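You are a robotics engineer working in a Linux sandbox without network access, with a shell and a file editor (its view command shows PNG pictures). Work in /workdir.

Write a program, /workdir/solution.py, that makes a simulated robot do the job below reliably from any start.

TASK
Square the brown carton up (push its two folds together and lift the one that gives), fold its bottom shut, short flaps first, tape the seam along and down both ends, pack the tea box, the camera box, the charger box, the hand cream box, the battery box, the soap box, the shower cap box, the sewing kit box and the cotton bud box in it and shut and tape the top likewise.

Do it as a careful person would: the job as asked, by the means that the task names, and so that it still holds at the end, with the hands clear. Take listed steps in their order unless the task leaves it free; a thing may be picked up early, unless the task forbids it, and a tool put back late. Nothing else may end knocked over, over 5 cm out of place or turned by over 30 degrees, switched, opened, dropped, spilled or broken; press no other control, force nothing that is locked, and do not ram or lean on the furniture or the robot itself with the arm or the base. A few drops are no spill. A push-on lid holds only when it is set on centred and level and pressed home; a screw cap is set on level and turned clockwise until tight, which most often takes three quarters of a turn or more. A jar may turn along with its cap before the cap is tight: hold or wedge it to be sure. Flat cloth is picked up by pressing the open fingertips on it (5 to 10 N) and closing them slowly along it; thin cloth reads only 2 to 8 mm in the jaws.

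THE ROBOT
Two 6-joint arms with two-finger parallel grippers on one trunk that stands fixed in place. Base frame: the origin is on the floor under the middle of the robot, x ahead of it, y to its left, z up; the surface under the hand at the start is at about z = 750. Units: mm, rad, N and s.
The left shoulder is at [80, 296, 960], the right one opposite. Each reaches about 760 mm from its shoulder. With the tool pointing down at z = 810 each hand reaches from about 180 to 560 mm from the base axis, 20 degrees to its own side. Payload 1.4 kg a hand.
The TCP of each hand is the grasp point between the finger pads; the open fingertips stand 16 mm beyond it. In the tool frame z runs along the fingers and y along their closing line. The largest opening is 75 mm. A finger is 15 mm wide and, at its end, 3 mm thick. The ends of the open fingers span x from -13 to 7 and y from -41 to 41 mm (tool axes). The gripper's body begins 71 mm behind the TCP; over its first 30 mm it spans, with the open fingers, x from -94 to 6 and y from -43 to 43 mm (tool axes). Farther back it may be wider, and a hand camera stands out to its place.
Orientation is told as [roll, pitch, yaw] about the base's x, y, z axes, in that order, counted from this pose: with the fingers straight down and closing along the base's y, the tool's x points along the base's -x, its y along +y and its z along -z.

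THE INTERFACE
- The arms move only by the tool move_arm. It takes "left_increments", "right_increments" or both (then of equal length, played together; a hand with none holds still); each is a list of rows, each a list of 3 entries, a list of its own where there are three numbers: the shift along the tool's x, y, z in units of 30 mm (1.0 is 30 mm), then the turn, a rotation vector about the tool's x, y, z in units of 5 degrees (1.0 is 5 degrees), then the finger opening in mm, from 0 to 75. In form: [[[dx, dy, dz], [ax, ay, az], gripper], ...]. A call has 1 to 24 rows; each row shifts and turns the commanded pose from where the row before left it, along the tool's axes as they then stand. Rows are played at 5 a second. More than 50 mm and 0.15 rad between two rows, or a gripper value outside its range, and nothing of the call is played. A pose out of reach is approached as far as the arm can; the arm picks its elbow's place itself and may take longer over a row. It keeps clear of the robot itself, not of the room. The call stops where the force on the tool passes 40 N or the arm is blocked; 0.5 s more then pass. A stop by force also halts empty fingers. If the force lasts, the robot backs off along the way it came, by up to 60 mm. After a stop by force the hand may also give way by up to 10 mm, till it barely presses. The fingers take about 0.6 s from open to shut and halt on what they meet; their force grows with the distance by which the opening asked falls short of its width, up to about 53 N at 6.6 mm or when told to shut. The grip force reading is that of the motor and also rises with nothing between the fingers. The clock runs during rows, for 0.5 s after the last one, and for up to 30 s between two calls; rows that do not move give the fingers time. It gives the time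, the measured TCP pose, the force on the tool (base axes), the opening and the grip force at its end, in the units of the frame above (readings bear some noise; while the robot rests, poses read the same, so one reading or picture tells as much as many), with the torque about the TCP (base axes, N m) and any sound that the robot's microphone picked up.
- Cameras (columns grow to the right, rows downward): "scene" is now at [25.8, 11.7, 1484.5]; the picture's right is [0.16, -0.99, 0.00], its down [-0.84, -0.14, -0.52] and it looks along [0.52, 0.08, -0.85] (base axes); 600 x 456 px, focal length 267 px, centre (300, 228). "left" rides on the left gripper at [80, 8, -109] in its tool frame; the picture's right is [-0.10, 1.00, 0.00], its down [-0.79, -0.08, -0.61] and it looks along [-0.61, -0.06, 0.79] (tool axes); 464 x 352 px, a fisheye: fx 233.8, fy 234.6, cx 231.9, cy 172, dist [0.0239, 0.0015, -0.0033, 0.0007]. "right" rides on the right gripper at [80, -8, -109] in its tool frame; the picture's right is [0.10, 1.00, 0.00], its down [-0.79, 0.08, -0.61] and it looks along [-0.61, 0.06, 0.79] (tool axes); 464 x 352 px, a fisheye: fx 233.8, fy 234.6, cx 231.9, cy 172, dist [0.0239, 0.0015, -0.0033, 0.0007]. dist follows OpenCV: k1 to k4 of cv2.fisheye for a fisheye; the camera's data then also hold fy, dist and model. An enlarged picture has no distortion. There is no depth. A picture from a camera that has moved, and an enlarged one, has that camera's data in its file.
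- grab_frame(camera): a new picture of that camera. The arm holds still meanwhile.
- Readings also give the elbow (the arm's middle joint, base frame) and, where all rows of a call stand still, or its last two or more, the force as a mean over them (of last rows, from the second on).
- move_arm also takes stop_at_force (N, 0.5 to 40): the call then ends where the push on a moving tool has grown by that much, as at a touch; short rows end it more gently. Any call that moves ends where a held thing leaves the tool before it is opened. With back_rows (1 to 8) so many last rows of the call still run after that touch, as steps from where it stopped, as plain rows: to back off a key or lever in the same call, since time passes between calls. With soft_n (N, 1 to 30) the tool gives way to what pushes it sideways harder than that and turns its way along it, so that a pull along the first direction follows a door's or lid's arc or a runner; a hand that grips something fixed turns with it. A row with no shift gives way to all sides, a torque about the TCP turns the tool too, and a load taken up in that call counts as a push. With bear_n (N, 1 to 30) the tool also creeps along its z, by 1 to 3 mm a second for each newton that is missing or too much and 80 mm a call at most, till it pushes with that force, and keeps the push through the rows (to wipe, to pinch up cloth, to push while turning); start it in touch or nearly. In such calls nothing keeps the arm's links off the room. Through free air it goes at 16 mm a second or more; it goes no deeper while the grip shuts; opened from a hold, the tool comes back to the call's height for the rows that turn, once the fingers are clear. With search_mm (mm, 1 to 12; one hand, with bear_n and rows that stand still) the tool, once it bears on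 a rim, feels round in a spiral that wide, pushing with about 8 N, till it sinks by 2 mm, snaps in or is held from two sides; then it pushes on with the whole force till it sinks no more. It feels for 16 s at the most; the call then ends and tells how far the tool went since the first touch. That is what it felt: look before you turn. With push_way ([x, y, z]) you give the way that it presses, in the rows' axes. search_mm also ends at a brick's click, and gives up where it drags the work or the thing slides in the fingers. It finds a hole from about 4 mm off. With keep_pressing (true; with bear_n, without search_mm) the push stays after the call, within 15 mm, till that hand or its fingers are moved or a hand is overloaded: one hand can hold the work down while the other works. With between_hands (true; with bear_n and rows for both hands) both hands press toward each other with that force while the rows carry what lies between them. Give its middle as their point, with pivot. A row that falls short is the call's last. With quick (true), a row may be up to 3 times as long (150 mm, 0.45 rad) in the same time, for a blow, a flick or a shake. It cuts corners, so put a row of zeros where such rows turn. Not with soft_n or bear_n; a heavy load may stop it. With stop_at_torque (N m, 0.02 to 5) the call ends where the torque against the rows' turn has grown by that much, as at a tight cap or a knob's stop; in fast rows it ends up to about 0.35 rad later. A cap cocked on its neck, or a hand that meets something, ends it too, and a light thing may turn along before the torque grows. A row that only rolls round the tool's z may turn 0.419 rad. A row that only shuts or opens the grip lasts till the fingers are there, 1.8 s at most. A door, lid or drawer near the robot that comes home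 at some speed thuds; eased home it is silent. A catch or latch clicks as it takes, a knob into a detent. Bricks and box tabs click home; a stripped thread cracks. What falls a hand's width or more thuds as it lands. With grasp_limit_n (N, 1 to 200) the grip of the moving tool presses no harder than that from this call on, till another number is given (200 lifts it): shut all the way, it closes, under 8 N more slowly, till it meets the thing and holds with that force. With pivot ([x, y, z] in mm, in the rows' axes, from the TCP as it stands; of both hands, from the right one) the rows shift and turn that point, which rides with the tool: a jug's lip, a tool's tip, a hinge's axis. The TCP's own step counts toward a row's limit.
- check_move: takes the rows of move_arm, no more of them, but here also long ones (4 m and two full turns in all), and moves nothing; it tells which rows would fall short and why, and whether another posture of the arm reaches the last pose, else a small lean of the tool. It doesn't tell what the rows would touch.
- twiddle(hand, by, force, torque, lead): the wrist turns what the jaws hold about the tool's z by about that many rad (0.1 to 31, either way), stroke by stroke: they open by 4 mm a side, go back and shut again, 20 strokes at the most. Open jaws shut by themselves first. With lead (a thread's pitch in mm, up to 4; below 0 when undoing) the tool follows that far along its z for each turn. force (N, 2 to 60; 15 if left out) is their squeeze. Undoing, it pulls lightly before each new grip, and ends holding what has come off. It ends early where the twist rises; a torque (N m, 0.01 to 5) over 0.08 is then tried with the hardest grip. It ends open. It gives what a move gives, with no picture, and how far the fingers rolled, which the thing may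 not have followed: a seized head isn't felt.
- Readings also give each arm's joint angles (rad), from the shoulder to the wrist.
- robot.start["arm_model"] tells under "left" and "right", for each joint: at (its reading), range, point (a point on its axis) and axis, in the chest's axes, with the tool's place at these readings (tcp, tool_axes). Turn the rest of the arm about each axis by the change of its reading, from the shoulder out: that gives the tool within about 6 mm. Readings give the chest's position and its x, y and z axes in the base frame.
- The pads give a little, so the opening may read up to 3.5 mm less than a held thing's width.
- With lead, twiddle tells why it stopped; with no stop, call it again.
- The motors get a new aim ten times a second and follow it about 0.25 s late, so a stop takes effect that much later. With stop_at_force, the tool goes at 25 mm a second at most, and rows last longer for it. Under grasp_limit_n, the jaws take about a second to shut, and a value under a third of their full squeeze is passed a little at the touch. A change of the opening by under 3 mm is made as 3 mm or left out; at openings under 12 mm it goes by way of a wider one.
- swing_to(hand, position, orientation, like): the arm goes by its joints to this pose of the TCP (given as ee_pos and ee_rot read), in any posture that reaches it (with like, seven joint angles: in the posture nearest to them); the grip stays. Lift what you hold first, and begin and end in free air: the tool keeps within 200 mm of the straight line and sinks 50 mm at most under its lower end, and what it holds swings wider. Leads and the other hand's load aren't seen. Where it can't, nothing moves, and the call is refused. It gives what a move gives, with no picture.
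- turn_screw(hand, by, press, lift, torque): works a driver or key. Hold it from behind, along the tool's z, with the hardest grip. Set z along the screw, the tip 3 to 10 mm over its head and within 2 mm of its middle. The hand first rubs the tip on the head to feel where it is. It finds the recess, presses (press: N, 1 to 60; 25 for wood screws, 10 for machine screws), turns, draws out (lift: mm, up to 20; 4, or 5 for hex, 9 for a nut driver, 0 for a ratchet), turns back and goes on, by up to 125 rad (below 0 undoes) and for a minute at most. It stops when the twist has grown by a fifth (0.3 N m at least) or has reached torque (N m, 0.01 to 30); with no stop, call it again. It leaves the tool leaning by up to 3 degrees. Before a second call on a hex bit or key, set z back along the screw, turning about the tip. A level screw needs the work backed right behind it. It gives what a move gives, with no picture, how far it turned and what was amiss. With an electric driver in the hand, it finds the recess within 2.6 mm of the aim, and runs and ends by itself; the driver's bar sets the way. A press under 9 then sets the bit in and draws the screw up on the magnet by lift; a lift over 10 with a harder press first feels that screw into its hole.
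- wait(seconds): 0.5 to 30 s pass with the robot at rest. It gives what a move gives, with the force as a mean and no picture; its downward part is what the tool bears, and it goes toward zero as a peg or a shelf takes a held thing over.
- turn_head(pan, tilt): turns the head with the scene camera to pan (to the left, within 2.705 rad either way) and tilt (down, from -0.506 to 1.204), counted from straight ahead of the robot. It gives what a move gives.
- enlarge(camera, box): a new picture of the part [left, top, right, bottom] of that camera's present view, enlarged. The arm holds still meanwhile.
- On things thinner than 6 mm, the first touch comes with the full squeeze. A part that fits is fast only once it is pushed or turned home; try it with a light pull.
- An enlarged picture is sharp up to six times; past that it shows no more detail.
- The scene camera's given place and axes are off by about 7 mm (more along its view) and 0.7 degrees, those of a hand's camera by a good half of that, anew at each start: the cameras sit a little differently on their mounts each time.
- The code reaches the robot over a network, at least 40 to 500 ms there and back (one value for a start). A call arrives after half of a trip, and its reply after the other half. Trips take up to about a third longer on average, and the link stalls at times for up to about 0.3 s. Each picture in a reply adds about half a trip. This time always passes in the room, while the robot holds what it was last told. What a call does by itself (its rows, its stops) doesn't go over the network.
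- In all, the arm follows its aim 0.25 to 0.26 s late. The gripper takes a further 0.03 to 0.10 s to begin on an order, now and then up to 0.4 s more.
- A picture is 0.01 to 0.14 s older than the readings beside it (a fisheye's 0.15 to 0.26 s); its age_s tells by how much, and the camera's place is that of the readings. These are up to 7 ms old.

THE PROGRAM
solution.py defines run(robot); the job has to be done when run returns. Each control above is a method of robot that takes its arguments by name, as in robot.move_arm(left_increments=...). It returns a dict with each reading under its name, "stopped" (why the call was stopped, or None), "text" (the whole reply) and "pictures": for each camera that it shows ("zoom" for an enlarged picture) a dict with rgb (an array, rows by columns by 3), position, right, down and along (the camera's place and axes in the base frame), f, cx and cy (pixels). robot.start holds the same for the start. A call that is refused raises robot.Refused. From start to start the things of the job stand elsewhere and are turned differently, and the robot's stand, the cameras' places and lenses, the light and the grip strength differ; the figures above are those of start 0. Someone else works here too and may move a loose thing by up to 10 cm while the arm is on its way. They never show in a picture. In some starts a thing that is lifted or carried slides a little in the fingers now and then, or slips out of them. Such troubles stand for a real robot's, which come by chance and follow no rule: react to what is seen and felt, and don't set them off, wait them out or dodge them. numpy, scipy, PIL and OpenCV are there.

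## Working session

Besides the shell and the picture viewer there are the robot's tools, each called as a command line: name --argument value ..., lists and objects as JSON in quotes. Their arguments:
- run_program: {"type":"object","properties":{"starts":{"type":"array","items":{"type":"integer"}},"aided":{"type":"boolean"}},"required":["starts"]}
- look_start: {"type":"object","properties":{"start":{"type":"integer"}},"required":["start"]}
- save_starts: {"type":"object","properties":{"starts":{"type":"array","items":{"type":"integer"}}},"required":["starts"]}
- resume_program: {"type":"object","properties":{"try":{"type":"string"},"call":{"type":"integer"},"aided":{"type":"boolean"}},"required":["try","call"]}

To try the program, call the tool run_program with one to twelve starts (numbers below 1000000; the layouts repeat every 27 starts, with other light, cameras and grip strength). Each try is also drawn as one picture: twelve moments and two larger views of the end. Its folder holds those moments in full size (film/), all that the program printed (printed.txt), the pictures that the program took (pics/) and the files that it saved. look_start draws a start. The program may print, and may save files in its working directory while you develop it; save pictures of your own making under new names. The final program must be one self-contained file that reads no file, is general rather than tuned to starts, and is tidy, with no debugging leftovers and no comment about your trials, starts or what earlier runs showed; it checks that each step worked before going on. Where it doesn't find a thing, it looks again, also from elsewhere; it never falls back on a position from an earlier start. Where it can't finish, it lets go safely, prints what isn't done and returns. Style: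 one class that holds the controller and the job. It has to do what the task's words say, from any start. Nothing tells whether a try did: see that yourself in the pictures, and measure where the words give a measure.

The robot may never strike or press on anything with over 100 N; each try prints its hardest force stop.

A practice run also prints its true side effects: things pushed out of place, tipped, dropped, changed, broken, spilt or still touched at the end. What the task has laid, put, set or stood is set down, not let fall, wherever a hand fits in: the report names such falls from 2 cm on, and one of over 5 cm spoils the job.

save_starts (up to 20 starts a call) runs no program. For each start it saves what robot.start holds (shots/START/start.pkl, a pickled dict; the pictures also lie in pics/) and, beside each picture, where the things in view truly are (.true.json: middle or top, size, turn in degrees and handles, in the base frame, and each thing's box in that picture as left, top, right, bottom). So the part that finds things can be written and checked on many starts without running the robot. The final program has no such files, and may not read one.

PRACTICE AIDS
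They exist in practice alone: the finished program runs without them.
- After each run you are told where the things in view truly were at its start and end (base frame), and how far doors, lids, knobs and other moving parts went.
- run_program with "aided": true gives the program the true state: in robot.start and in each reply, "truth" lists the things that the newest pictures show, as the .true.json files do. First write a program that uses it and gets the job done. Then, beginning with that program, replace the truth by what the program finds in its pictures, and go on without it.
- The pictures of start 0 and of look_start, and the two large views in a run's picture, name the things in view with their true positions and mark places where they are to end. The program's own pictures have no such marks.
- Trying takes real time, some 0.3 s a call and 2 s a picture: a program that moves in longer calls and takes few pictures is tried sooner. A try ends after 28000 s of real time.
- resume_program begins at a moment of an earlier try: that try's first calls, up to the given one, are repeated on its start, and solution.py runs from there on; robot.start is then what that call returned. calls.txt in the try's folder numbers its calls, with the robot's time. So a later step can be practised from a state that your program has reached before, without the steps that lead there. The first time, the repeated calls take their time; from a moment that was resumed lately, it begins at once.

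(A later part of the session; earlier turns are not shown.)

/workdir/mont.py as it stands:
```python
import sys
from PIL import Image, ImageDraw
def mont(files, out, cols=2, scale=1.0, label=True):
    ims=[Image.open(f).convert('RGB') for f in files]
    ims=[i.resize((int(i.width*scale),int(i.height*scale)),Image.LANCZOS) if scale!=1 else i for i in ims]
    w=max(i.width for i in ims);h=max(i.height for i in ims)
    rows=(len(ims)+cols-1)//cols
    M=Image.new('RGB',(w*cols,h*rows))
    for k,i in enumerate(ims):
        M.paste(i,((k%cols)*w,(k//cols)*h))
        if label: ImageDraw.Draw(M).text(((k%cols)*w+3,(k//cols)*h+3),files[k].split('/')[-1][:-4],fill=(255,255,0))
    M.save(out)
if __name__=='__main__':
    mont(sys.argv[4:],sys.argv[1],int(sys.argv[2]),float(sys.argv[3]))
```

run_program --starts '[0,3,5,7,8,9,11]' --aided true

```text
start 0: the program ran to its end; ended at 505 s after 284 calls; force stops 0; side effects: none; picture: runs/113_start0/film.png
truly, at the start (base frame, mm): brown carton middle [375.0, -38.0, 752.0], turned -78.0 degrees; tea box middle [364.0, 145.0, 773.0], turned -100.0 degrees; brown carton inside top [331.0, -47.0, 838.0], turned -78.0 degrees; camera box middle [471.0, 197.0, 772.0], turned -64.0 degrees; charger box middle [549.0, 112.0, 767.0], turned 169.0 degrees; hand cream box middle [350.0, 265.0, 768.0], turned 124.0 degrees; battery box middle [645.0, 132.0, 764.0], turned 36.0 degrees; soap box middle [647.0, 230.0, 762.0], turned 177.0 degrees; shower cap box middle [362.0, 346.0, 762.0], turned -168.0 degrees; sewing kit box middle [495.0, 290.0, 760.0], turned 75.0 degrees; cotton bud box middle [628.0, -119.0, 761.0], turned -148.0 degrees; brown carton front bottom flap middle [283.0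, -57.0, 752.0], turned to 0.0 degrees (shut 90.0, open 0.0); brown carton left bottom flap middle [279.0, -22.0, 759.0], turned to 0.0 degrees (shut 90.0, open 0.0); brown carton left wall middle [367.0, -4.0, 759.0], turned to 2.0 degrees (shut 90.0, open 0.0); brown carton back bottom flap middle [317.0, -223.0, 762.0], turned to 0.0 degrees (shut 90.0, open 0.0); brown carton back wall middle [409.0, -204.0, 762.0], turned to 178.0 degrees (shut 90.0, open 0.0)
truly, at the end (base frame, mm): brown carton middle [454.0, -60.0, 925.0], turned -102.0 degrees; tea box middle [422.0, 458.0, 773.0], turned 175.0 degrees; brown carton inside top [498.0, -70.0, 839.0], turned -102.0 degrees; camera box middle [332.0, 425.0, 772.0], turned 27.0 degrees; charger box middle [506.0, 427.0, 767.0], turned -163.0 degrees; hand cream box middle [350.0, 265.0, 768.0], turned 124.0 degrees; battery box middle [581.0, 347.0, 764.0], turned 11.0 degrees; soap box middle [647.0, 230.0, 762.0], turned 177.0 degrees; shower cap box middle [362.0, 346.0, 762.0], turned -168.0 degrees; sewing kit box middle [495.0, 290.0, 760.0], turned 75.0 degrees; cotton bud box middle [552.0, 213.0, 761.0], turned -129.0 degrees; brown carton left top flap middle [391.0, 75.0, 838.0], turned to 0.0 degrees (shut 90.0, open 0.0); brown carton front top flap middle [362.0, -41.0, 924.0], turned to 1.3 degrees (shut 90.0, open 0.0); brown carton left wall middle [479.0, 56.0, 838.0], turned to 87.9 degrees (shut 90.0, open 0.0); brown carton back top flap middle [361.0, -47.0, 753.0], turned to 1.1 degrees (shut 90.0, open 0.0); brown carton left bottom flap middle [516.0, 4.0, 840.0], turned to 89.9 degrees (shut 90.0, open 0.0)
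truly, parts that move: brown carton front bottom flap turns from 90 (shut) to 0 (open) degrees: 0 at the start, -1.5 to 90.2 on the way, 90.2 at the end; brown carton left bottom flap turns from 90 (shut) to 0 (open) degrees: 0 at the start, -2.3 to 100.3 on the way, 89.9 at the end; brown carton left wall turns from 90 (shut) to 0 (open) degrees: 2 at the start, 2 to 119.8 on the way, 87.9 at the end; brown carton back bottom flap turns from 90 (shut) to 0 (open) degrees: 0 at the start, -1.5 to 90.3 on the way, 90.3 at the end; brown carton back wall turns from 90 (shut) to 0 (open) degrees: 178 at the start, 60.2 to 178 on the way, 92.1 at the end; brown carton back top flap turns from 90 (shut) to 0 (open) degrees: 0 at the start, 0 to 1.1 on the way, 1.1 at the end; brown carton left top flap turns from 90 (shut) to 0 (open) degrees: 0 at the start, 0 to 0 on the way, 0 at the end; brown carton front top flap turns from 90 (shut) to 0 (open) degrees: 0 at the start, -0.8 to 1.3 on the way, 1.3 at the end

  File "tmp/all.py", line 672, in play
  File "tmp/all.py", line 677, in halt
RuntimeError: a hand could not get there

start 3: the program ran to its end; ended at 1182 s after 651 calls; force stops 0; side effects: post carton back top is still touched; post carton front top is still touched; picture: runs/113_start3/film.png
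truly, at the start (base frame, mm): tea box middle [506.0, 286.0, 773.0], turned -179.0 degrees; brown carton inside top [412.0, -115.0, 838.0], turned -102.0 degrees; camera box middle [460.0, 153.0, 772.0], turned 124.0 degrees; charger box middle [417.0, 258.0, 767.0], turned 179.0 degrees; hand cream box middle [543.0, 70.0, 768.0], turned -103.0 degrees; battery box middle [681.0, -39.0, 764.0], turned -83.0 degrees; soap box middle [344.0, 119.0, 762.0], turned -110.0 degrees; shower cap box middle [693.0, 107.0, 762.0], turned -89.0 degrees; sewing kit box middle [451.0, 62.0, 760.0], turned -100.0 degrees; cotton bud box middle [677.0, -156.0, 761.0], turned -143.0 degrees; brown carton front bottom flap middle [364.0, -104.0, 752.0], turned to 0.0 degrees (shut 90.0, open 0.0); brown carton left bottom flap middle [375.0, -71.0, 759.0], turned to 0.0 degrees (shut 90.0, open 0.0); brown carton back bottom flap middle [329.0, -271.0, 762.0], turned to 0.0 degrees (shut 90.0, open 0.0); brown carton left wall middle [463.0, -89.0, 759.0], turned to 2.0 degrees (shut 90.0, open 0.0); brown carton back wall middle [421.0, -290.0, 762.0], turned to 178.0 degrees (shut 90.0, open 0.0); brown carton left top flap middle [551.0, -108.0, 759.0], turned to 0.0 degrees (shut 90.0, open 0.0)
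truly, at the end (base frame, mm): brown carton middle [584.0, -100.0, 802.0], turned -81.0 degrees; cotton bud box middle [473.0, -161.0, 812.0], turned 100.0 degrees; brown carton right top flap middle [509.0, -194.0, 849.0], turned to 89.7 degrees (shut 90.0, open 0.0); brown carton left top flap middle [488.0, -38.0, 849.0], turned to 89.7 degrees (shut 90.0, open 0.0); brown carton left wall middle [480.0, 4.0, 802.0], turned to 87.7 degrees (shut 90.0, open 0.0); brown carton front top flap middle [542.0, -106.0, 853.0], turned to 90.0 degrees (shut 90.0, open 0.0); brown carton right wall middle [518.0, -237.0, 802.0], turned to 87.7 degrees (shut 90.0, open 0.0); brown carton back top flap middle [454.0, -127.0, 866.0], turned to 72.8 degrees (shut 90.0, open 0.0); brown carton right bottom flap middle [509.0, -194.0, 755.0], turned to 89.7 degrees (shut 90.0, open 0.0); brown carton back wall middle [414.0, -133.0, 802.0], turned to 92.3 degrees (shut 90.0, open 0.0); carton leaflet middle [872.0, -113.0, 883.0], turned -89.0 degrees; blue tape gun middle [399.0, -605.0, 779.0], turned 20.0 degrees
truly, parts that move: brown carton front bottom flap turns from 90 (shut) to 0 (open) degrees: 0 at the start, -1.6 to 90.3 on the way, 90 at the end; brown carton left bottom flap turns from 90 (shut) to 0 (open) degrees: 0 at the start, -2.3 to 92.2 on the way, 89.7 at the end; brown carton back bottom flap turns from 90 (shut) to 0 (open) degrees: 0 at the start, -1.5 to 90.3 on the way, 90 at the end; brown carton left wall turns from 90 (shut) to 0 (open) degrees: 2 at the start, 2 to 119.4 on the way, 87.7 at the end; brown carton back wall turns from 90 (shut) to 0 (open) degrees: 178 at the start, 60.6 to 178 on the way, 92.3 at the end; brown carton left top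 flap turns from 90 (shut) to 0 (open) degrees: 0 at the start, -40.1 to 90 on the way, 89.7 at the end; brown carton back top flap turns from 90 (shut) to 0 (open) degrees: 0 at the start, -0.6 to 72.8 on the way, 72.8 at the end; brown carton right bottom flap turns from 90 (shut) to 0 (open) degrees: -0 at the start, -0 to 112.6 on the way, 89.7 at the end
.py", line 581, in move
  File "tmp/all.py", line 619, in leg
RuntimeError: the left hand cannot reach [365. -71. 867.]

start 5: the program ran to its end; ended at 848 s after 430 calls; force stops 0; side effects: none; picture: runs/113_start5/film.png
truly, at the start (base frame, mm): tea box middle [450.0, 295.0, 773.0], turned 16.0 degrees; brown carton inside top [475.0, -110.0, 838.0], turned -90.0 degrees; camera box middle [707.0, 6.0, 772.0], turned 1.0 degrees; charger box middle [509.0, 62.0, 767.0], turned 10.0 degrees; hand cream box middle [760.0, 132.0, 768.0], turned 138.0 degrees; battery box middle [719.0, -132.0, 764.0], turned 14.0 degrees; soap box middle [669.0, 229.0, 762.0], turned 69.0 degrees; shower cap box middle [549.0, 205.0, 762.0], turned 172.0 degrees; sewing kit box middle [412.0, 80.0, 760.0], turned 104.0 degrees; cotton bud box middle [737.0, -273.0, 761.0], turned -125.0 degrees; brown carton front bottom flap middle [426.0, -110.0, 752.0], turned to 0.0 degrees (shut 90.0, open 0.0); brown carton left bottom flap middle [430.0, -75.0, 759.0], turned to 0.0 degrees (shut 90.0, open 0.0); brown carton back bottom flap middle [426.0, -280.0, 762.0], turned to 0.0 degrees (shut 90.0, open 0.0); brown carton left wall middle [520.0, -75.0, 759.0], turned to 2.0 degrees (shut 90.0, open 0.0); brown carton back wall middle [520.0, -280.0, 762.0], turned to 178.0 degrees (shut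 90.0, open 0.0); brown carton left top flap middle [610.0, -75.0, 759.0], turned to 0.0 degrees (shut 90.0, open 0.0)
truly, at the end (base frame, mm): brown carton middle [456.0, -67.0, 925.0], turned -94.0 degrees; tea box middle [450.0, 295.0, 773.0], turned 16.0 degrees; camera box middle [500.0, 371.0, 772.0], turned 41.0 degrees; charger box middle [406.0, 389.0, 767.0], turned -1.0 degrees; hand cream box middle [675.0, 320.0, 768.0], turned 167.0 degrees; battery box middle [575.0, 271.0, 764.0], turned -18.0 degrees; soap box middle [669.0, 229.0, 762.0], turned 69.0 degrees; shower cap box middle [549.0, 205.0, 762.0], turned 172.0 degrees; sewing kit box middle [577.0, 370.0, 760.0], turned -172.0 degrees; cotton bud box middle [607.0, 134.0, 761.0], turned 178.0 degrees; brown carton left top flap middle [375.0, 59.0, 838.0], turned to 0.2 degrees (shut 90.0, open 0.0); brown carton front top flap middle [362.0, -60.0, 924.0], turned to 1.3 degrees (shut 90.0, open 0.0); brown carton left wall middle [465.0, 52.0, 838.0], turned to 88.1 degrees (shut 90.0, open 0.0); brown carton back top flap middle [362.0, -65.0, 754.0], turned to 3.3 degrees (shut 90.0, open 0.0); brown carton front bottom flap middle [506.0, -70.0, 882.0], turned to 90.2 degrees (shut 90.0, open 0.0); brown carton back wall middle [456.0, -72.0, 752.0], turned to 91.9 degrees (shut 90.0, open 0.0)
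truly, parts that move: brown carton front bottom flap turns from 90 (shut) to 0 (open) degrees: 0 at the start, -1.5 to 90.2 on the way, 90.2 at the end; brown carton left bottom flap turns from 90 (shut) to 0 (open) degrees: 0 at the start, -2 to 102.2 on the way, 89.9 at the end; brown carton back bottom flap turns from 90 (shut) to 0 (open) degrees: 0 at the start, -1.5 to 90.3 on the way, 90.3 at the end; brown carton left wall turns from 90 (shut) to 0 (open) degrees: 2 at the start, 2 to 120.7 on the way, 88.1 at the end; brown carton back wall turns from 90 (shut) to 0 (open) degrees: 178 at the start, 59.3 to 178 on the way, 91.9 at the end; brown carton left top flap turns from 90 (shut) to 0 (open) degrees: 0 at the start, 0 to 0.3 on the way, 0.2 at the end; brown carton back top flap turns from 90 (shut) to 0 (open) degrees: 0 at the start, 0 to 3.3 on the way, 3.3 at the end; brown carton right bottom flap turns from 90 (shut) to 0 (open) degrees: -0 at the start, -1.8 to 125.5 on the way, 89.9 at the end

  File "tmp/all.py", line 672, in play
  File "tmp/all.py", line 677, in halt
RuntimeError: a hand could not get there

start 7: the program ran to its end; ended at 718 s after 396 calls; force stops 0; side effects: none; picture: runs/113_start7/film.png
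truly, at the start (base frame, mm): brown carton middle [377.0, 15.0, 752.0], turned -93.0 degrees; tea box middle [345.0, 465.0, 773.0], turned 89.0 degrees; brown carton inside top [332.0, 18.0, 838.0], turned -93.0 degrees; camera box middle [368.0, 332.0, 772.0], turned 51.0 degrees; charger box middle [317.0, 197.0, 767.0], turned 23.0 degrees; hand cream box middle [516.0, 265.0, 768.0], turned -16.0 degrees; battery box middle [578.0, 1.0, 764.0], turned 157.0 degrees; soap box middle [460.0, 199.0, 762.0], turned -177.0 degrees; shower cap box middle [604.0, -104.0, 762.0], turned -87.0 degrees; sewing kit box middle [513.0, 354.0, 760.0], turned -74.0 degrees; cotton bud box middle [579.0, 162.0, 761.0], turned 39.0 degrees; brown carton front bottom flap middle [283.0, 20.0, 752.0], turned to 0.0 degrees (shut 90.0, open 0.0); brown carton left bottom flap middle [289.0, 55.0, 759.0], turned to 0.0 degrees (shut 90.0, open 0.0); brown carton back bottom flap middle [273.0, -149.0, 762.0], turned to 0.0 degrees (shut 90.0, open 0.0); brown carton left wall middle [379.0, 50.0, 759.0], turned to 2.0 degrees (shut 90.0, open 0.0); brown carton back wall middle [367.0, -154.0, 762.0], turned to 178.0 degrees (shut 90.0, open 0.0)
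truly, at the end (base frame, mm): brown carton middle [486.0, -7.0, 802.0], turned -89.0 degrees; tea box middle [431.0, 44.0, 780.0], turned 94.0 degrees; brown carton inside top [399.0, -9.0, 758.0], turned -89.0 degrees; camera box middle [357.0, 33.0, 780.0], turned 94.0 degrees; charger box middle [474.0, 476.0, 767.0], turned 23.0 degrees; hand cream box middle [516.0, 265.0, 768.0], turned -16.0 degrees; battery box middle [277.0, 379.0, 764.0], turned -115.0 degrees; soap box middle [415.0, 237.0, 762.0], turned 170.0 degrees; shower cap box middle [556.0, 433.0, 762.0], turned -30.0 degrees; sewing kit box middle [513.0, 354.0, 760.0], turned -74.0 degrees; cotton bud box middle [301.0, 254.0, 761.0], turned -56.0 degrees; brown carton left top flap middle [395.0, 136.0, 884.0], turned to -36.8 degrees (shut 90.0, open 0.0); brown carton left wall middle [397.0, 110.0, 802.0], turned to 87.8 degrees (shut 90.0, open 0.0); brown carton right top flap middle [402.0, -160.0, 884.0], turned to -36.7 degrees (shut 90.0, open 0.0); brown carton left bottom flap middle [399.0, 67.0, 756.0], turned to 89.8 degrees (shut 90.0, open 0.0); brown carton back top flap middle [313.0, -17.0, 896.0], turned to 1.1 degrees (shut 90.0, open 0.0)
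truly, parts that move: brown carton front bottom flap turns from 90 (shut) to 0 (open) degrees: 0 at the start, -1.5 to 90.3 on the way, 90.1 at the end; brown carton left bottom flap turns from 90 (shut) to 0 (open) degrees: 0 at the start, -2.8 to 91.2 on the way, 89.8 at the end; brown carton back bottom flap turns from 90 (shut) to 0 (open) degrees: 0 at the start, -1.6 to 90.3 on the way, 90.1 at the end; brown carton left wall turns from 90 (shut) to 0 (open) degrees: 2 at the start, 2 to 121.1 on the way, 87.8 at the end; brown carton back wall turns from 90 (shut) to 0 (open) degrees: 178 at the start, 58.9 to 178 on the way, 92.2 at the end; brown carton back top flap turns from 90 (shut) to 0 (open) degrees: 0 at the start, -1.2 to 1.7 on the way, 1.1 at the end; brown carton left top flap turns from 90 (shut) to 0 (open) degrees: 0 at the start, -41.9 to 0.6 on the way, -36.8 at the end; brown carton front top flap turns from 90 (shut) to 0 (open) degrees: 0 at the start, -0.6 to 0.9 on the way, -0.2 at the end
all.py", line 1771, in pack
  File "tmp/all.py", line 1738, in next_packing
RuntimeError: cannot get at the charger box

start 8: the program ran to its end; ended at 948 s after 546 calls; force stops 0; side effects: none; picture: runs/113_start8/film.png
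truly, at the start (base frame, mm): tea box middle [383.0, 261.0, 773.0], turned 163.0 degrees; brown carton inside top [398.0, -67.0, 838.0], turned -101.0 degrees; camera box middle [599.0, 287.0, 772.0], turned -130.0 degrees; charger box middle [672.0, 69.0, 767.0], turned 14.0 degrees; hand cream box middle [494.0, 118.0, 768.0], turned 50.0 degrees; battery box middle [703.0, -87.0, 764.0], turned -22.0 degrees; soap box middle [487.0, 230.0, 762.0], turned -118.0 degrees; shower cap box middle [592.0, 174.0, 762.0], turned 123.0 degrees; sewing kit box middle [700.0, 171.0, 760.0], turned 160.0 degrees; cotton bud box middle [648.0, -209.0, 761.0], turned 79.0 degrees; brown carton front bottom flap middle [350.0, -58.0, 752.0], turned to 0.0 degrees (shut 90.0, open 0.0); brown carton back bottom flap middle [319.0, -225.0, 762.0], turned to 0.0 degrees (shut 90.0, open 0.0); brown carton left bottom flap middle [360.0, -24.0, 759.0], turned to 0.0 degrees (shut 90.0, open 0.0); brown carton back wall middle [411.0, -242.0, 762.0], turned to 178.0 degrees (shut 90.0, open 0.0); brown carton left wall middle [448.0, -40.0, 759.0], turned to 2.0 degrees (shut 90.0, open 0.0); brown carton front top flap middle [534.0, -92.0, 752.0], turned to 0.0 degrees (shut 90.0, open 0.0)
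truly, at the end (base frame, mm): brown carton middle [507.0, -17.0, 802.0], turned -90.0 degrees; tea box middle [457.0, 41.0, 780.0], turned 92.0 degrees; charger box middle [383.0, 35.0, 819.0], turned -87.0 degrees; hand cream box middle [455.0, 41.0, 821.0], turned -91.0 degrees; battery box middle [462.0, -44.0, 770.0], turned -89.0 degrees; soap box middle [360.0, 408.0, 762.0], turned 19.0 degrees; shower cap box middle [592.0, 174.0, 762.0], turned 123.0 degrees; sewing kit box middle [581.0, 416.0, 760.0], turned -166.0 degrees; cotton bud box middle [456.0, 414.0, 761.0], turned -16.0 degrees; brown carton right top flap middle [421.0, -167.0, 884.0], turned to -36.8 degrees (shut 90.0, open 0.0); brown carton left top flap middle [419.0, 128.0, 884.0], turned to -36.0 degrees (shut 90.0, open 0.0); brown carton right wall middle [419.0, -141.0, 802.0], turned to 87.9 degrees (shut 90.0, open 0.0); brown carton back top flap middle [334.0, -22.0, 896.0], turned to 1.1 degrees (shut 90.0, open 0.0); brown carton left wall middle [420.0, 103.0, 802.0], turned to 87.9 degrees (shut 90.0, open 0.0); blue tape gun middle [400.0, -590.0, 779.0], turned 25.0 degrees; brown carton right bottom flap middle [418.0, -98.0, 756.0], turned to 89.8 degrees (shut 90.0, open 0.0)
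truly, parts that move: brown carton front bottom flap turns from 90 (shut) to 0 (open) degrees: 0 at the start, -1.5 to 90 on the way, 89.9 at the end; brown carton back bottom flap turns from 90 (shut) to 0 (open) degrees: 0 at the start, -1.5 to 90.3 on the way, 90 at the end; brown carton left bottom flap turns from 90 (shut) to 0 (open) degrees: 0 at the start, -2.3 to 101.9 on the way, 89.7 at the end; brown carton back wall turns from 90 (shut) to 0 (open) degrees: 178 at the start, 61.1 to 178 on the way, 92.1 at the end; brown carton left wall turns from 90 (shut) to 0 (open) degrees: 2 at the start, 2 to 118.9 on the way, 87.9 at the end; brown carton front top flap turns from 90 (shut) to 0 (open) degrees: 0 at the start, -1.4 to 1.4 on the way, -1.4 at the end; brown carton back top flap turns from 90 (shut) to 0 (open) degrees: 0 at the start, 0 to 1.2 on the way, 1.1 at the end; brown carton left top flap turns from 90 (shut) to 0 (open) degrees: 0 at the start, -38.3 to 2.3 on the way, -36 at the end
py", line 1586, in find_again
  File "tmp/all.py", line 784, in find_boxes
RuntimeError: cannot find the shower cap box

start 9: the program ran to its end; ended at 900 s after 569 calls; force stops 0; side effects: none; picture: runs/113_start9/film.png
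truly, at the start (base frame, mm): brown carton middle [420.0, -10.0, 752.0], turned -90.0 degrees; tea box middle [588.0, 198.0, 773.0], turned -50.0 degrees; brown carton inside top [375.0, -10.0, 838.0], turned -90.0 degrees; camera box middle [323.0, 307.0, 772.0], turned -158.0 degrees; charger box middle [486.0, 357.0, 767.0], turned -8.0 degrees; hand cream box middle [483.0, 153.0, 768.0], turned -87.0 degrees; battery box middle [618.0, 22.0, 764.0], turned -7.0 degrees; soap box middle [413.0, 247.0, 762.0], turned -106.0 degrees; shower cap box middle [615.0, 120.0, 762.0], turned 176.0 degrees; sewing kit box middle [577.0, 310.0, 760.0], turned -114.0 degrees; cotton bud box middle [613.0, -201.0, 761.0], turned -121.0 degrees; brown carton front bottom flap middle [326.0, -10.0, 752.0], turned to 0.0 degrees (shut 90.0, open 0.0); brown carton back bottom flap middle [326.0, -180.0, 762.0], turned to 0.0 degrees (shut 90.0, open 0.0); brown carton left bottom flap middle [330.0, 25.0, 759.0], turned to 0.0 degrees (shut 90.0, open 0.0); brown carton back wall middle [420.0, -180.0, 762.0], turned to 178.0 degrees (shut 90.0, open 0.0); brown carton left wall middle [420.0, 25.0, 759.0], turned to 2.0 degrees (shut 90.0, open 0.0)
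truly, at the end (base frame, mm): brown carton middle [491.0, -12.0, 803.0], turned -87.0 degrees; tea box middle [434.0, 44.0, 780.0], turned -91.0 degrees; brown carton inside top [405.0, -16.0, 758.0], turned -87.0 degrees; charger box middle [363.0, 35.0, 819.0], turned -87.0 degrees; hand cream box middle [431.0, 39.0, 821.0], turned -89.0 degrees; battery box middle [444.0, -45.0, 771.0], turned -87.0 degrees; soap box middle [534.0, 479.0, 762.0], turned 21.0 degrees; shower cap box middle [569.0, 222.0, 762.0], turned 171.0 degrees; sewing kit box middle [577.0, 310.0, 760.0], turned -114.0 degrees; cotton bud box middle [586.0, 405.0, 761.0], turned 175.0 degrees; brown carton right top flap middle [411.0, -163.0, 884.0], turned to -36.3 degrees (shut 90.0, open 0.0); brown carton left top flap middle [397.0, 131.0, 884.0], turned to -36.6 degrees (shut 90.0, open 0.0); brown carton right wall middle [410.0, -138.0, 803.0], turned to 89.7 degrees (shut 90.0, open 0.0); brown carton back top flap middle [318.0, -20.0, 896.0], turned to 1.2 degrees (shut 90.0, open 0.0); brown carton left wall middle [399.0, 106.0, 803.0], turned to 89.7 degrees (shut 90.0, open 0.0); blue tape gun middle [453.0, -546.0, 779.0], turned 30.0 degrees
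truly, parts that move: brown carton front bottom flap turns from 90 (shut) to 0 (open) degrees: 0 at the start, -1.5 to 89.9 on the way, 89.8 at the end; brown carton back bottom flap turns from 90 (shut) to 0 (open) degrees: 0 at the start, -1.5 to 90.3 on the way, 90 at the end; brown carton left bottom flap turns from 90 (shut) to 0 (open) degrees: 0 at the start, -2.6 to 90 on the way, 89.7 at the end; brown carton back wall turns from 90 (shut) to 0 (open) degrees: 178 at the start, 56.9 to 178 on the way, 90.3 at the end; brown carton left wall turns from 90 (shut) to 0 (open) degrees: 2 at the start, 2 to 95.5 on the way, 89.7 at the end; brown carton back top flap turns from 90 (shut) to 0 (open) degrees: 0 at the start, 0 to 1.3 on the way, 1.2 at the end; brown carton left top flap turns from 90 (shut) to 0 (open) degrees: 0 at the start, -39.7 to 1.7 on the way, -36.6 at the end; brown carton front top flap turns from 90 (shut) to 0 (open) degrees: 0 at the start, -0.7 to 1.4 on the way, 0.2 at the end
mp/all.py", line 1771, in pack
  File "tmp/all.py", line 1738, in next_packing
RuntimeError: cannot get at the soap box

start 11: the program ran to its end; ended at 322 s after 190 calls; force stops 0; side effects: none; picture: runs/113_start11/film.png
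truly, at the start (base frame, mm): brown carton middle [410.0, -70.0, 752.0], turned -86.0 degrees; tea box middle [294.0, 290.0, 773.0], turned -95.0 degrees; brown carton inside top [366.0, -74.0, 838.0], turned -86.0 degrees; camera box middle [530.0, 272.0, 772.0], turned -121.0 degrees; charger box middle [417.0, 328.0, 767.0], turned -171.0 degrees; hand cream box middle [410.0, 152.0, 768.0], turned -94.0 degrees; battery box middle [641.0, -91.0, 764.0], turned 34.0 degrees; soap box middle [292.0, 92.0, 762.0], turned -94.0 degrees; shower cap box middle [646.0, 127.0, 762.0], turned -14.0 degrees; sewing kit box middle [595.0, 21.0, 760.0], turned -11.0 degrees; cotton bud box middle [624.0, -186.0, 761.0], turned -172.0 degrees; brown carton left bottom flap middle [318.0, -42.0, 759.0], turned to 0.0 degrees (shut 90.0, open 0.0); brown carton front bottom flap middle [317.0, -77.0, 752.0], turned to 0.0 degrees (shut 90.0, open 0.0); brown carton left wall middle [408.0, -35.0, 759.0], turned to 2.0 degrees (shut 90.0, open 0.0); brown carton back bottom flap middle [329.0, -247.0, 762.0], turned to 0.0 degrees (shut 90.0, open 0.0); brown carton left top flap middle [497.0, -29.0, 759.0], turned to 0.0 degrees (shut 90.0, open 0.0)
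truly, at the end (base frame, mm): brown carton middle [540.0, -78.0, 752.0], turned -109.0 degrees; tea box middle [294.0, 290.0, 773.0], turned -95.0 degrees; brown carton inside top [498.0, -63.0, 838.0], turned -109.0 degrees; camera box middle [530.0, 272.0, 772.0], turned -121.0 degrees; charger box middle [417.0, 328.0, 767.0], turned -171.0 degrees; hand cream box middle [363.0, 401.0, 768.0], turned 21.0 degrees; battery box middle [387.0, 244.0, 764.0], turned -12.0 degrees; soap box middle [574.0, 414.0, 762.0], turned 13.0 degrees; shower cap box middle [597.0, 196.0, 762.0], turned -13.0 degrees; sewing kit box middle [492.0, 421.0, 760.0], turned 16.0 degrees; cotton bud box middle [634.0, 336.0, 761.0], turned -173.0 degrees; brown carton left bottom flap middle [473.0, 3.0, 808.0], turned to -1.3 degrees (shut 90.0, open 0.0); brown carton front bottom flap middle [451.0, -47.0, 753.0], turned to 1.2 degrees (shut 90.0, open 0.0); brown carton left wall middle [558.0, -27.0, 807.0], turned to 37.5 degrees (shut 90.0, open 0.0); brown carton back bottom flap middle [408.0, -175.0, 858.0], turned to 1.7 degrees (shut 90.0, open 0.0); brown carton right bottom flap middle [394.0, -227.0, 804.0], turned to -0.2 degrees (shut 90.0, open 0.0)
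truly, parts that move: brown carton left bottom flap turns from 90 (shut) to 0 (open) degrees: 0 at the start, -1.6 to 0 on the way, -1.3 at the end; brown carton front bottom flap turns from 90 (shut) to 0 (open) degrees: 0 at the start, 0 to 1.3 on the way, 1.2 at the end; brown carton left wall turns from 90 (shut) to 0 (open) degrees: 2 at the start, 2 to 90.8 on the way, 37.5 at the end; brown carton back bottom flap turns from 90 (shut) to 0 (open) degrees: 0 at the start, 0 to 2 on the way, 1.7 at the end; brown carton left top flap turns from 90 (shut) to 0 (open) degrees: 0 at the start, 0 to 0.4 on the way, 0.2 at the end; brown carton back wall turns from 90 (shut) to 0 (open) degrees: 178 at the start, 55.8 to 178 on the way, 146.5 at the end; brown carton back top flap turns from 90 (shut) to 0 (open) degrees: 0 at the start, 0 to 0 on the way, 0 at the end; brown carton front top flap turns from 90 (shut) to 0 (open) degrees: 0 at the start, 0 to 0 on the way, 0 at the end
ine 1113, in stand_up
  File "tmp/all.py", line 1100, in check_pinch
RuntimeError: the left hand does not hold its flap
```

```bash
cd /workdir
for s in 0 5 3 7 8 9; do echo == $s; sed -n '/^--ck.* taped /,/^--ck.* upright/p' runs/113_start$s/log.txt | grep -v "^  File\|^    .*[(~^]\|^Traceback" | sed 's/ [a-zB]b9[0-9]//g' | cut -c1-130; done; grep -h "^--ck" runs/113_start3/log.txt | tr '\n' ' '
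```

```text
== 0
--ck 254 taped t 458.1
257 carton 420 -157 28 89 90 90 90 90 S q=0.81 err=[-2. -1.] -0.3 sh1 snap
263 carton 447 -75 -4 90 90 90 90 90 S q=0.79 err=[-2.  2.] -0.5 sh2
  266 near mid=448,-76,886 y-3 phi90 r-0 sh88
  268 squeezed mid=449,-74,886 y-3 phi90 r0 sh88
  270 turning mid=461,-75,910 y-4 phi112 r1 sh88
  272 turning mid=434,-69,904 y-6 phi181 r-0 sh88
  274 turning mid=443,-68,903 y-6 phi197 r-0 sh88
  276 turning mid=480,-68,851 y-6 phi199 r0 sh88
281 carton 448 -58 -11 90 2 -2 -3 1 L q=0.85 err=[-1.  3.] -0.2 sh-2
--ck 281 over t 499.4
TEXT 283 left hand out of reach, approached as far as the arm can: row 4 (row 4: the arm would meet the robot's body; short by 7.0
TEXT 284 left hand out of reach, approached as far as the arm can: row 1 (row 1: the arm would meet the robot's body; short by 32.
RuntimeError: a hand could not get there
== 5
--ck 401 taped t 790.9
404 carton 428 -161 28 89 90 90 90 89 S q=0.87 err=[ 6. -2.] 0.1 sh1 snap
410 carton 446 -73 -3 90 90 90 90 90 S q=0.82 err=[5. 1.] -0.2 sh2
  412 near mid=440,-74,886 y-3 phi90 r-0 sh88
  414 squeezed mid=442,-73,886 y-3 phi90 r-0 sh88
  416 turning mid=454,-73,907 y-4 phi111 r0 sh88
  418 turning mid=434,-69,905 y-6 phi171 r-1 sh88
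  420 turning mid=443,-68,901 y-6 phi189 r-1 sh88
  422 turning mid=480,-70,847 y-5 phi191 r0 sh88
427 carton 459 -66 -3 90 2 -2 -1 5 L q=0.93 err=[7. 1.] 0.2 sh-2
--ck 427 over t 840.2
TEXT 429 left hand out of reach, approached as far as the arm can: row 4 (row 4: the arm would meet the robot's body; short by 15.
TEXT 430 left hand out of reach, approached as far as the arm can: row 1 (row 1: the arm would meet the robot's body; short by 38.
RuntimeError: a hand could not get there
== 3
--ck 330 taped t 608.5
333 carton 430 -136 30 88 90 90 90 90 S q=0.85 err=[ 5. -1.] -0.2 sh0 snap
338 carton 447 -74 1 88 90 90 90 90 S q=0.85 err=[ 4. -1.] -0.0 sh0
343 carton 450 -74 -2 89 90 90 90 90 S q=0.86 err=[4. 0.] 0.0 sh1
348 carton 450 -77 -2 87 90 90 90 90 S q=0.86 err=[ 4. -3.] 0.1 sh-1
  353 near mid=446,-74,886 y-2 phi90 r-0 sh88
  355 squeezed mid=450,-68,886 y-4 phi90 r-0 sh88
  357 turning mid=462,-66,910 y-4 phi110 r-1 sh88
  359 turning mid=452,-62,908 y-2 phi162 r-3 sh88
  361 turning mid=458,-65,902 y-4 phi181 r-2 sh88
  363 turning mid=491,-64,840 y-3 phi181 r0 sh88
368 carton 495 -63 -3 90 4 -2 -1 1 L q=0.86 err=[3. 2.] -0.1 sh-2
--ck 368 over t 679.7
  371 pinched mid=491,-63,842 y-4 phi179 r-1 sh88
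  373 50 mid=511,-48,846 y-2 phi230 r-0 sh88
  377 regrasped mid=512,-41,847 y-2 phi230 r-0 sh88
381 carton 405 -29 0 90 0 0 3 -1 S q=0.80 err=[ 4. -6.] 0.3 sh-2
--ck 381 upright t 707.0
== 7
--ck 260 taped t 490.7
263 carton 401 -137 29 88 90 90 90 90 S q=0.82 err=[ 5. -1.] 0.1 sh1 snap
269 carton 453 -76 -1 90 90 90 90 90 S q=0.78 err=[5. 1.] -0.5 sh2
274 carton 453 -81 -1 87 90 90 90 90 S q=0.82 err=[ 5. -3.] -0.5 sh-1
279 carton 453 -80 -1 87 90 90 90 90 S q=0.84 err=[ 4. -3.] -0.2 sh-1
  285 near mid=449,-77,886 y-1 phi90 r-0 sh88
  287 squeezed mid=447,-71,886 y-4 phi90 r0 sh88
  289 turning mid=458,-70,908 y-4 phi111 r0 sh88
  291 turning mid=427,-65,900 y-3 phi176 r-3 sh88
  293 turning mid=439,-68,897 y-5 phi188 r-1 sh88
  295 turning mid=486,-70,839 y-3 phi180 r0 sh88
300 carton 492 -69 -4 90 2 -2 -3 3 L q=0.89 err=[6. 1.] -0.2 sh-2
--ck 300 over t 564.3
  304 pinched mid=486,-70,840 y-4 phi180 r-1 sh88
  306 50 mid=519,-56,847 y-1 phi228 r-0 sh88
  310 regrasped mid=520,-50,848 y-1 phi227 r-0 sh88
314 carton 413 -32 -1 90 S q=0.90 err=[ 4. -4.] -0.3 sh-2
316 carton 408 -17 2 90 0 0 1 -1 S q=0.85 err=[ 5. -5.] -0.3 sh-2
--ck 316 upright t 594.5
== 8
--ck 323 taped t 590.0
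326 carton 427 -160 27 88 90 90 90 89 S q=0.83 err=[-1. -2.] -0.0 sh1 snap
332 carton 447 -82 -3 87 90 90 90 90 S q=0.82 err=[-2. -4.] -0.4 sh-1
  337 near mid=449,-78,886 y-3 phi90 r-0 sh88
  339 squeezed mid=449,-83,886 y-2 phi90 r-0 sh88
  341 turning mid=459,-81,911 y-3 phi112 r-1 sh88
  343 turning mid=452,-73,915 y-5 phi157 r-4 sh88
  345 turning mid=472,-67,910 y-5 phi163 r-6 sh88
  347 turning mid=486,-67,844 y-5 phi180 r-2 sh88
352 carton 483 -69 -5 90 3 -2 -2 1 L q=0.85 err=[-2.  1.] -0.0 sh-2
--ck 352 over t 636.4
  355 pinched mid=487,-74,842 y-7 phi179 r-1 sh88
  357 50 mid=515,-48,848 y-2 phi231 r-1 sh88
  361 regrasped mid=517,-50,846 y-3 phi231 r-0 sh88
365 carton 407 -23 -1 90 0 0 3 0 S q=0.73 err=[-3. -4.] 0.2 sh-2
367 carton 409 -22 2 90 0 0 3 0 S q=0.79 err=[-3. -4.] -0.1 sh-2
--ck 367 upright t 666.5
== 9
--ck 274 taped t 471.6
277 carton 431 -152 29 90 90 90 89 90 S q=0.80 err=[-3. -3.] -0.2 sh1 snap
283 carton 447 -72 -1 92 90 90 90 90 S q=0.85 err=[-3.  0.] -0.4 sh2
288 carton 449 -72 -2 92 90 90 90 90 S q=0.82 err=[-3.  0.] -0.4 sh2
293 carton 448 -72 -2 92 90 90 90 90 S q=0.83 err=[-3.  0.] -0.5 sh2
  299 near mid=451,-72,886 y-1 phi90 r0 sh90
  301 squeezed mid=458,-66,886 y-3 phi90 r-0 sh90
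  303 turning mid=470,-64,911 y-4 phi113 r-1 sh90
  305 turning mid=463,-63,913 y-3 phi163 r-1 sh90
  307 turning mid=470,-66,908 y-5 phi180 r-0 sh90
  309 turning mid=504,-64,839 y-4 phi180 r-0 sh90
314 carton 500 -67 -3 90 0 0 -2 0 L q=0.89 err=[-4. -2.] -0.0 sh-0
--ck 314 over t 540.1
  319 pinched mid=508,-69,839 y-4 phi180 r-0 sh90
  321 50 mid=516,-44,846 y1 phi230 r-1 sh90
  325 regrasped mid=517,-41,845 y1 phi231 r-0 sh90
329 carton 397 -19 4 90 0 0 9 0 S q=0.81 err=[-5. -3.] -0.5 sh-0
--ck 329 upright t 568.0
--ck 26 stock t 44.7 --ck 41 gun t 70.0 --ck 207 cleared t 336.8 --ck 228 lying t 383.9 --ck 241 stand t 411.7 --ck 257 creased t 444.9 --ck 265 short t 461.6 --ck 289 long t 515.6 --ck 330 taped t 608.5 --ck 368 over t 679.7 --ck 381 upright t 707.0 --ck 387 splayed t 718.4 --ck 595 packed t 1075.7 --ck 602 moved t 1090.7 --ck 618 creased2 t 1126.7 --ck 629 short2 t 1143.8 
```

```bash
cd /workdir && sed -n '/^--ck.* cleared /,$p' runs/113_start11/log.txt | grep -v "^  File\|^    .*[(~^]\|^Traceback" | cut -c1-130; grep "^cal\|^world" runs/113_start11/log.txt; for s in 0 3 5 7 8 9; do sed -n '/^--ck.* cleared /,/^--ck.* stand/p' runs/113_start$s/log.txt | grep -v "^--ck" | tail -6 | cut -c1-70 | tr '\n' '|'; echo; done; ls runs/113_start11/pics | tail -5
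```

```text
--ck 165 cleared t 267.4
168 carton 413 -151 6 2 L q=0.80 err=[-3.  4.] 1.9 sh1
173 carton 494 -178 -2 2 L q=0.87 err=[2. 5.] 1.0 sh1
186 carton 490 -140 -2 71 L q=0.87 err=[-1.  7.] 0.7 sh-1
--ck 186 lying t 313.9
  189 pinched mid=518,-141,803 y-19 phi0 r-0 sh37
RuntimeError: the left hand does not hold its flap
cal [-0.1  0.6  1.1  2.7  1.2 -1.5] [-0.2  0.   0.3  1.4 -1.   1.5] [-1.2  0.   4.5 -0.   0.   0. ] [ 0.2  0.1 -0.8 -0.1 -0.1 -0. ] [  0.4   1.8 -15.    0.1  -0.2  -0.5]
world [-7.   6.6  0.1]
141 carton 485 -157 0 2 L q=0.82 err=[-5. -0.] 0.6 sh1|153 carton 487 -114 -1 68 L q=0.85 err=[-3. -0.] -0.6 sh-1|  156 pinched mid=489,-112,831 y-1 phi0 r0 sh67|  158 50 mid=475,-105,909 y5 phi51 r-0 sh85|  162 regrasped mid=475,-106,909 y6 phi51 r0 sh85 rb3|166 carton 462 -118 11 87 S q=0.86 err=[-1.  0.] -0.8 sh1|
215 carton 490 -216 -3 2 L q=0.78 err=[ 1. -2.] 0.3 sh1|228 carton 491 -164 -2 70 L q=0.82 err=[ 2. -2.] -0.4 sh-0|  231 pinched mid=489,-160,832 y-2 phi0 r-0 sh68|  233 50 mid=477,-136,908 y5 phi49 r-0 sh86|  237 regrasped mid=477,-132,908 y5 phi50 r-0 sh86 rb3|241 carton 471 -122 10 89 0 0 -2 2 S q=0.89 err=[ 7. -1.] -0.6 sh1|
275 carton 486 -213 -1 2 L q=0.77 err=[ 4. -2.] 0.6 sh0|287 carton 490 -176 0 69 L q=0.88 err=[ 7. -2.] 0.1 sh-1|  290 pinched mid=484,-175,831 y-2 phi360 r0 sh68|  292 50 mid=470,-135,908 y5 phi50 r0 sh85|  296 regrasped mid=470,-136,908 y5 phi50 r0 sh85|300 carton 466 -111 11 88 S q=0.89 err=[ 8. -1.] -0.9 sh2|
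157 carton 507 -126 -1 70 L q=0.86 err=[ 5. -1.] -0.4 sh-1|  160 pinched mid=501,-125,832 y-1 phi0 r0 sh70|  162 50 mid=485,-119,905 y5 phi48 r0 sh87|  166 regrasped mid=485,-117,906 y5 phi48 r-0 sh87 rb3|170 carton 480 -114 9 89 0 0 -8 0 S q=0.81 err=[ 9. -1.] -0.9 sh1|172 carton 455 -118 12 88 0 0 -5 -1 S q=0.84 err=[ 7. -1.] -0.8 sh1|
202 carton 503 -192 -2 2 L q=0.78 err=[-4. -2.] 0.3 sh1|217 carton 508 -156 -3 68 L q=0.90 err=[-4. -2.] -0.4 sh-1|  222 pinched mid=514,-156,831 y-3 phi0 r-0 sh67|  224 50 mid=471,-129,910 y4 phi51 r-1 sh86|  228 regrasped mid=470,-131,909 y4 phi51 r-0 sh86 rb3|232 carton 458 -114 10 89 S q=0.77 err=[0. 1.] -1.4 sh2|
164 carton 485 -111 0 70 L q=0.87 err=[-4. -2.] -0.3 sh-1|  170 pinched mid=491,-109,833 y-1 phi360 r-0 sh71|  172 50 mid=462,-103,910 y4 phi50 r-1 sh88|  176 regrasped mid=461,-104,909 y5 phi50 r0 sh87|180 carton 435 -121 14 87 0 0 3 0 S q=0.93 err=[-1.  1.] -1.4 sh3|182 carton 463 -113 11 87 0 0 5 -4 S q=0.83 err=[-1.  3.] -1.9 sh4|
206_zoom.png
221_zoom.json
221_zoom.png
225_scene.json
225_scene.png
```

```bash
cd /workdir && ls runs/113_start11/film; python3 mont.py tmp/a.png 2 1 runs/113_start11/pics/221_zoom.png runs/113_start11/pics/225_scene.png $(ls runs/113_start11/film/*.png | tail -2); sed -n '1,/^--ck.* cleared /p' runs/113_start11/log.txt | cut -c1-130 | head -50
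```

```text
00_0s.png
01_16s.png
02_43s.png
03_61s.png
04_83s.png
05_102s.png
06_133s.png
07_156s.png
08_195s.png
09_231s.png
10_288s.png
11_322s.png
7 carton 414 -152 5 2 L q=0.82 err=[-3.  3.] 0.9 sh1
sightings [17, 21] [True, True]
cal [-0.1  0.6  1.1  2.7  1.2 -1.5] [-0.2  0.   0.3  1.4 -1.   1.5] [-1.2  0.   4.5 -0.   0.   0. ] [ 0.2  0.1 -0.8 -0.1 -0.1 -0. 
world [-7.   6.6  0.1]
26 carton 417 -151 5 2 L q=0.82 err=[0. 4.] 0.9 sh1
--ck 26 stock t 41.7
29 gun [ 491. -480.] -7 m=0.70 err=[-8.  4.] 1 tilt=0
31 gun [ 491. -483.] -6 m=0.82 err=[-8.  2.] 2 tilt=0
39 gun [ 384. -608.] 25 m=0.83 err=[-11.  -1.] 2 tilt=0
--ck 40 gun t 64.9
45 hand  l grasp c=0 pitch=75 at=[402. 157. 768.] d=[-7. -3. -4.],-1 sc=1.5 true=[-15.   2.  -4.],0 tilt=0
    err put [3. 2. 2.] op 35.3
59 soap l grasp c=0 pitch=75 at=[285.  95. 762.] d=[-7. -3.  0.],-1 sc=1.4 true=[-14.  -0.   0.],1 tilt=0
    err pick [-3.  3. -3.] op 44.3
    err put [ 1. -0.  4.] op 43.9
73 sewin l grasp c=2 pitch=58 at=[590.  30. 760.] d=[ 1. -6.  2.],0 sc=2.2 true=[-4.  3.  2.],2 tilt=0
    err pick [ 1.  1. -4.] op 38.9
    err put [ 4.  1. 11.] op 38.9
88 showe l grasp c=2 pitch=58 at=[639. 136. 762.] d=[ 5. -4.  2.],1 sc=1.5 true=[-3.  5.  2.],2 tilt=0
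    err pick [-2.  1. -4.] op 41.0
104 cotto r grasp c=8 pitch=58 at=[ 624. -177.  761.] d=[-6. -3. -1.],1 sc=1.7 true=[-6.  6. -1.],1 tilt=0
    err pick [-5. -1. -2.] op 63.0
    err pick [-5. -2. -3.] op 38.9
    err put [4. 4. 5.] op 38.9
121 batte r grasp c=9 pitch=52 at=[638. -82. 764.] d=[-2. -1. -1.],2 sc=2.2 true=[-5.  8. -1.],1 tilt=0
    err put [2. 2. 4.] op 44.6
137 batte l grasp c=13 pitch=66 at=[493.  16. 776.] d=[ 4. -3. -2.],3 sc=2.2 true=[-2.  1.  1.],4 tilt=2
    err pick [-0.  1. -6.] op 45.7
    err put [ 2. -0.  3.] op 44.6
149 cotto l grasp c=16 pitch=66 at=[402. -93. 773.] d=[ 4. -6.  5.],1 sc=1.9 true=[-7. -4.  5.],1 tilt=2
    err pick [-2. -0. -7.] op 41.8
    err put [ 6.  1. 11.] op 40.3
--ck 165 cleared t 267.4
```

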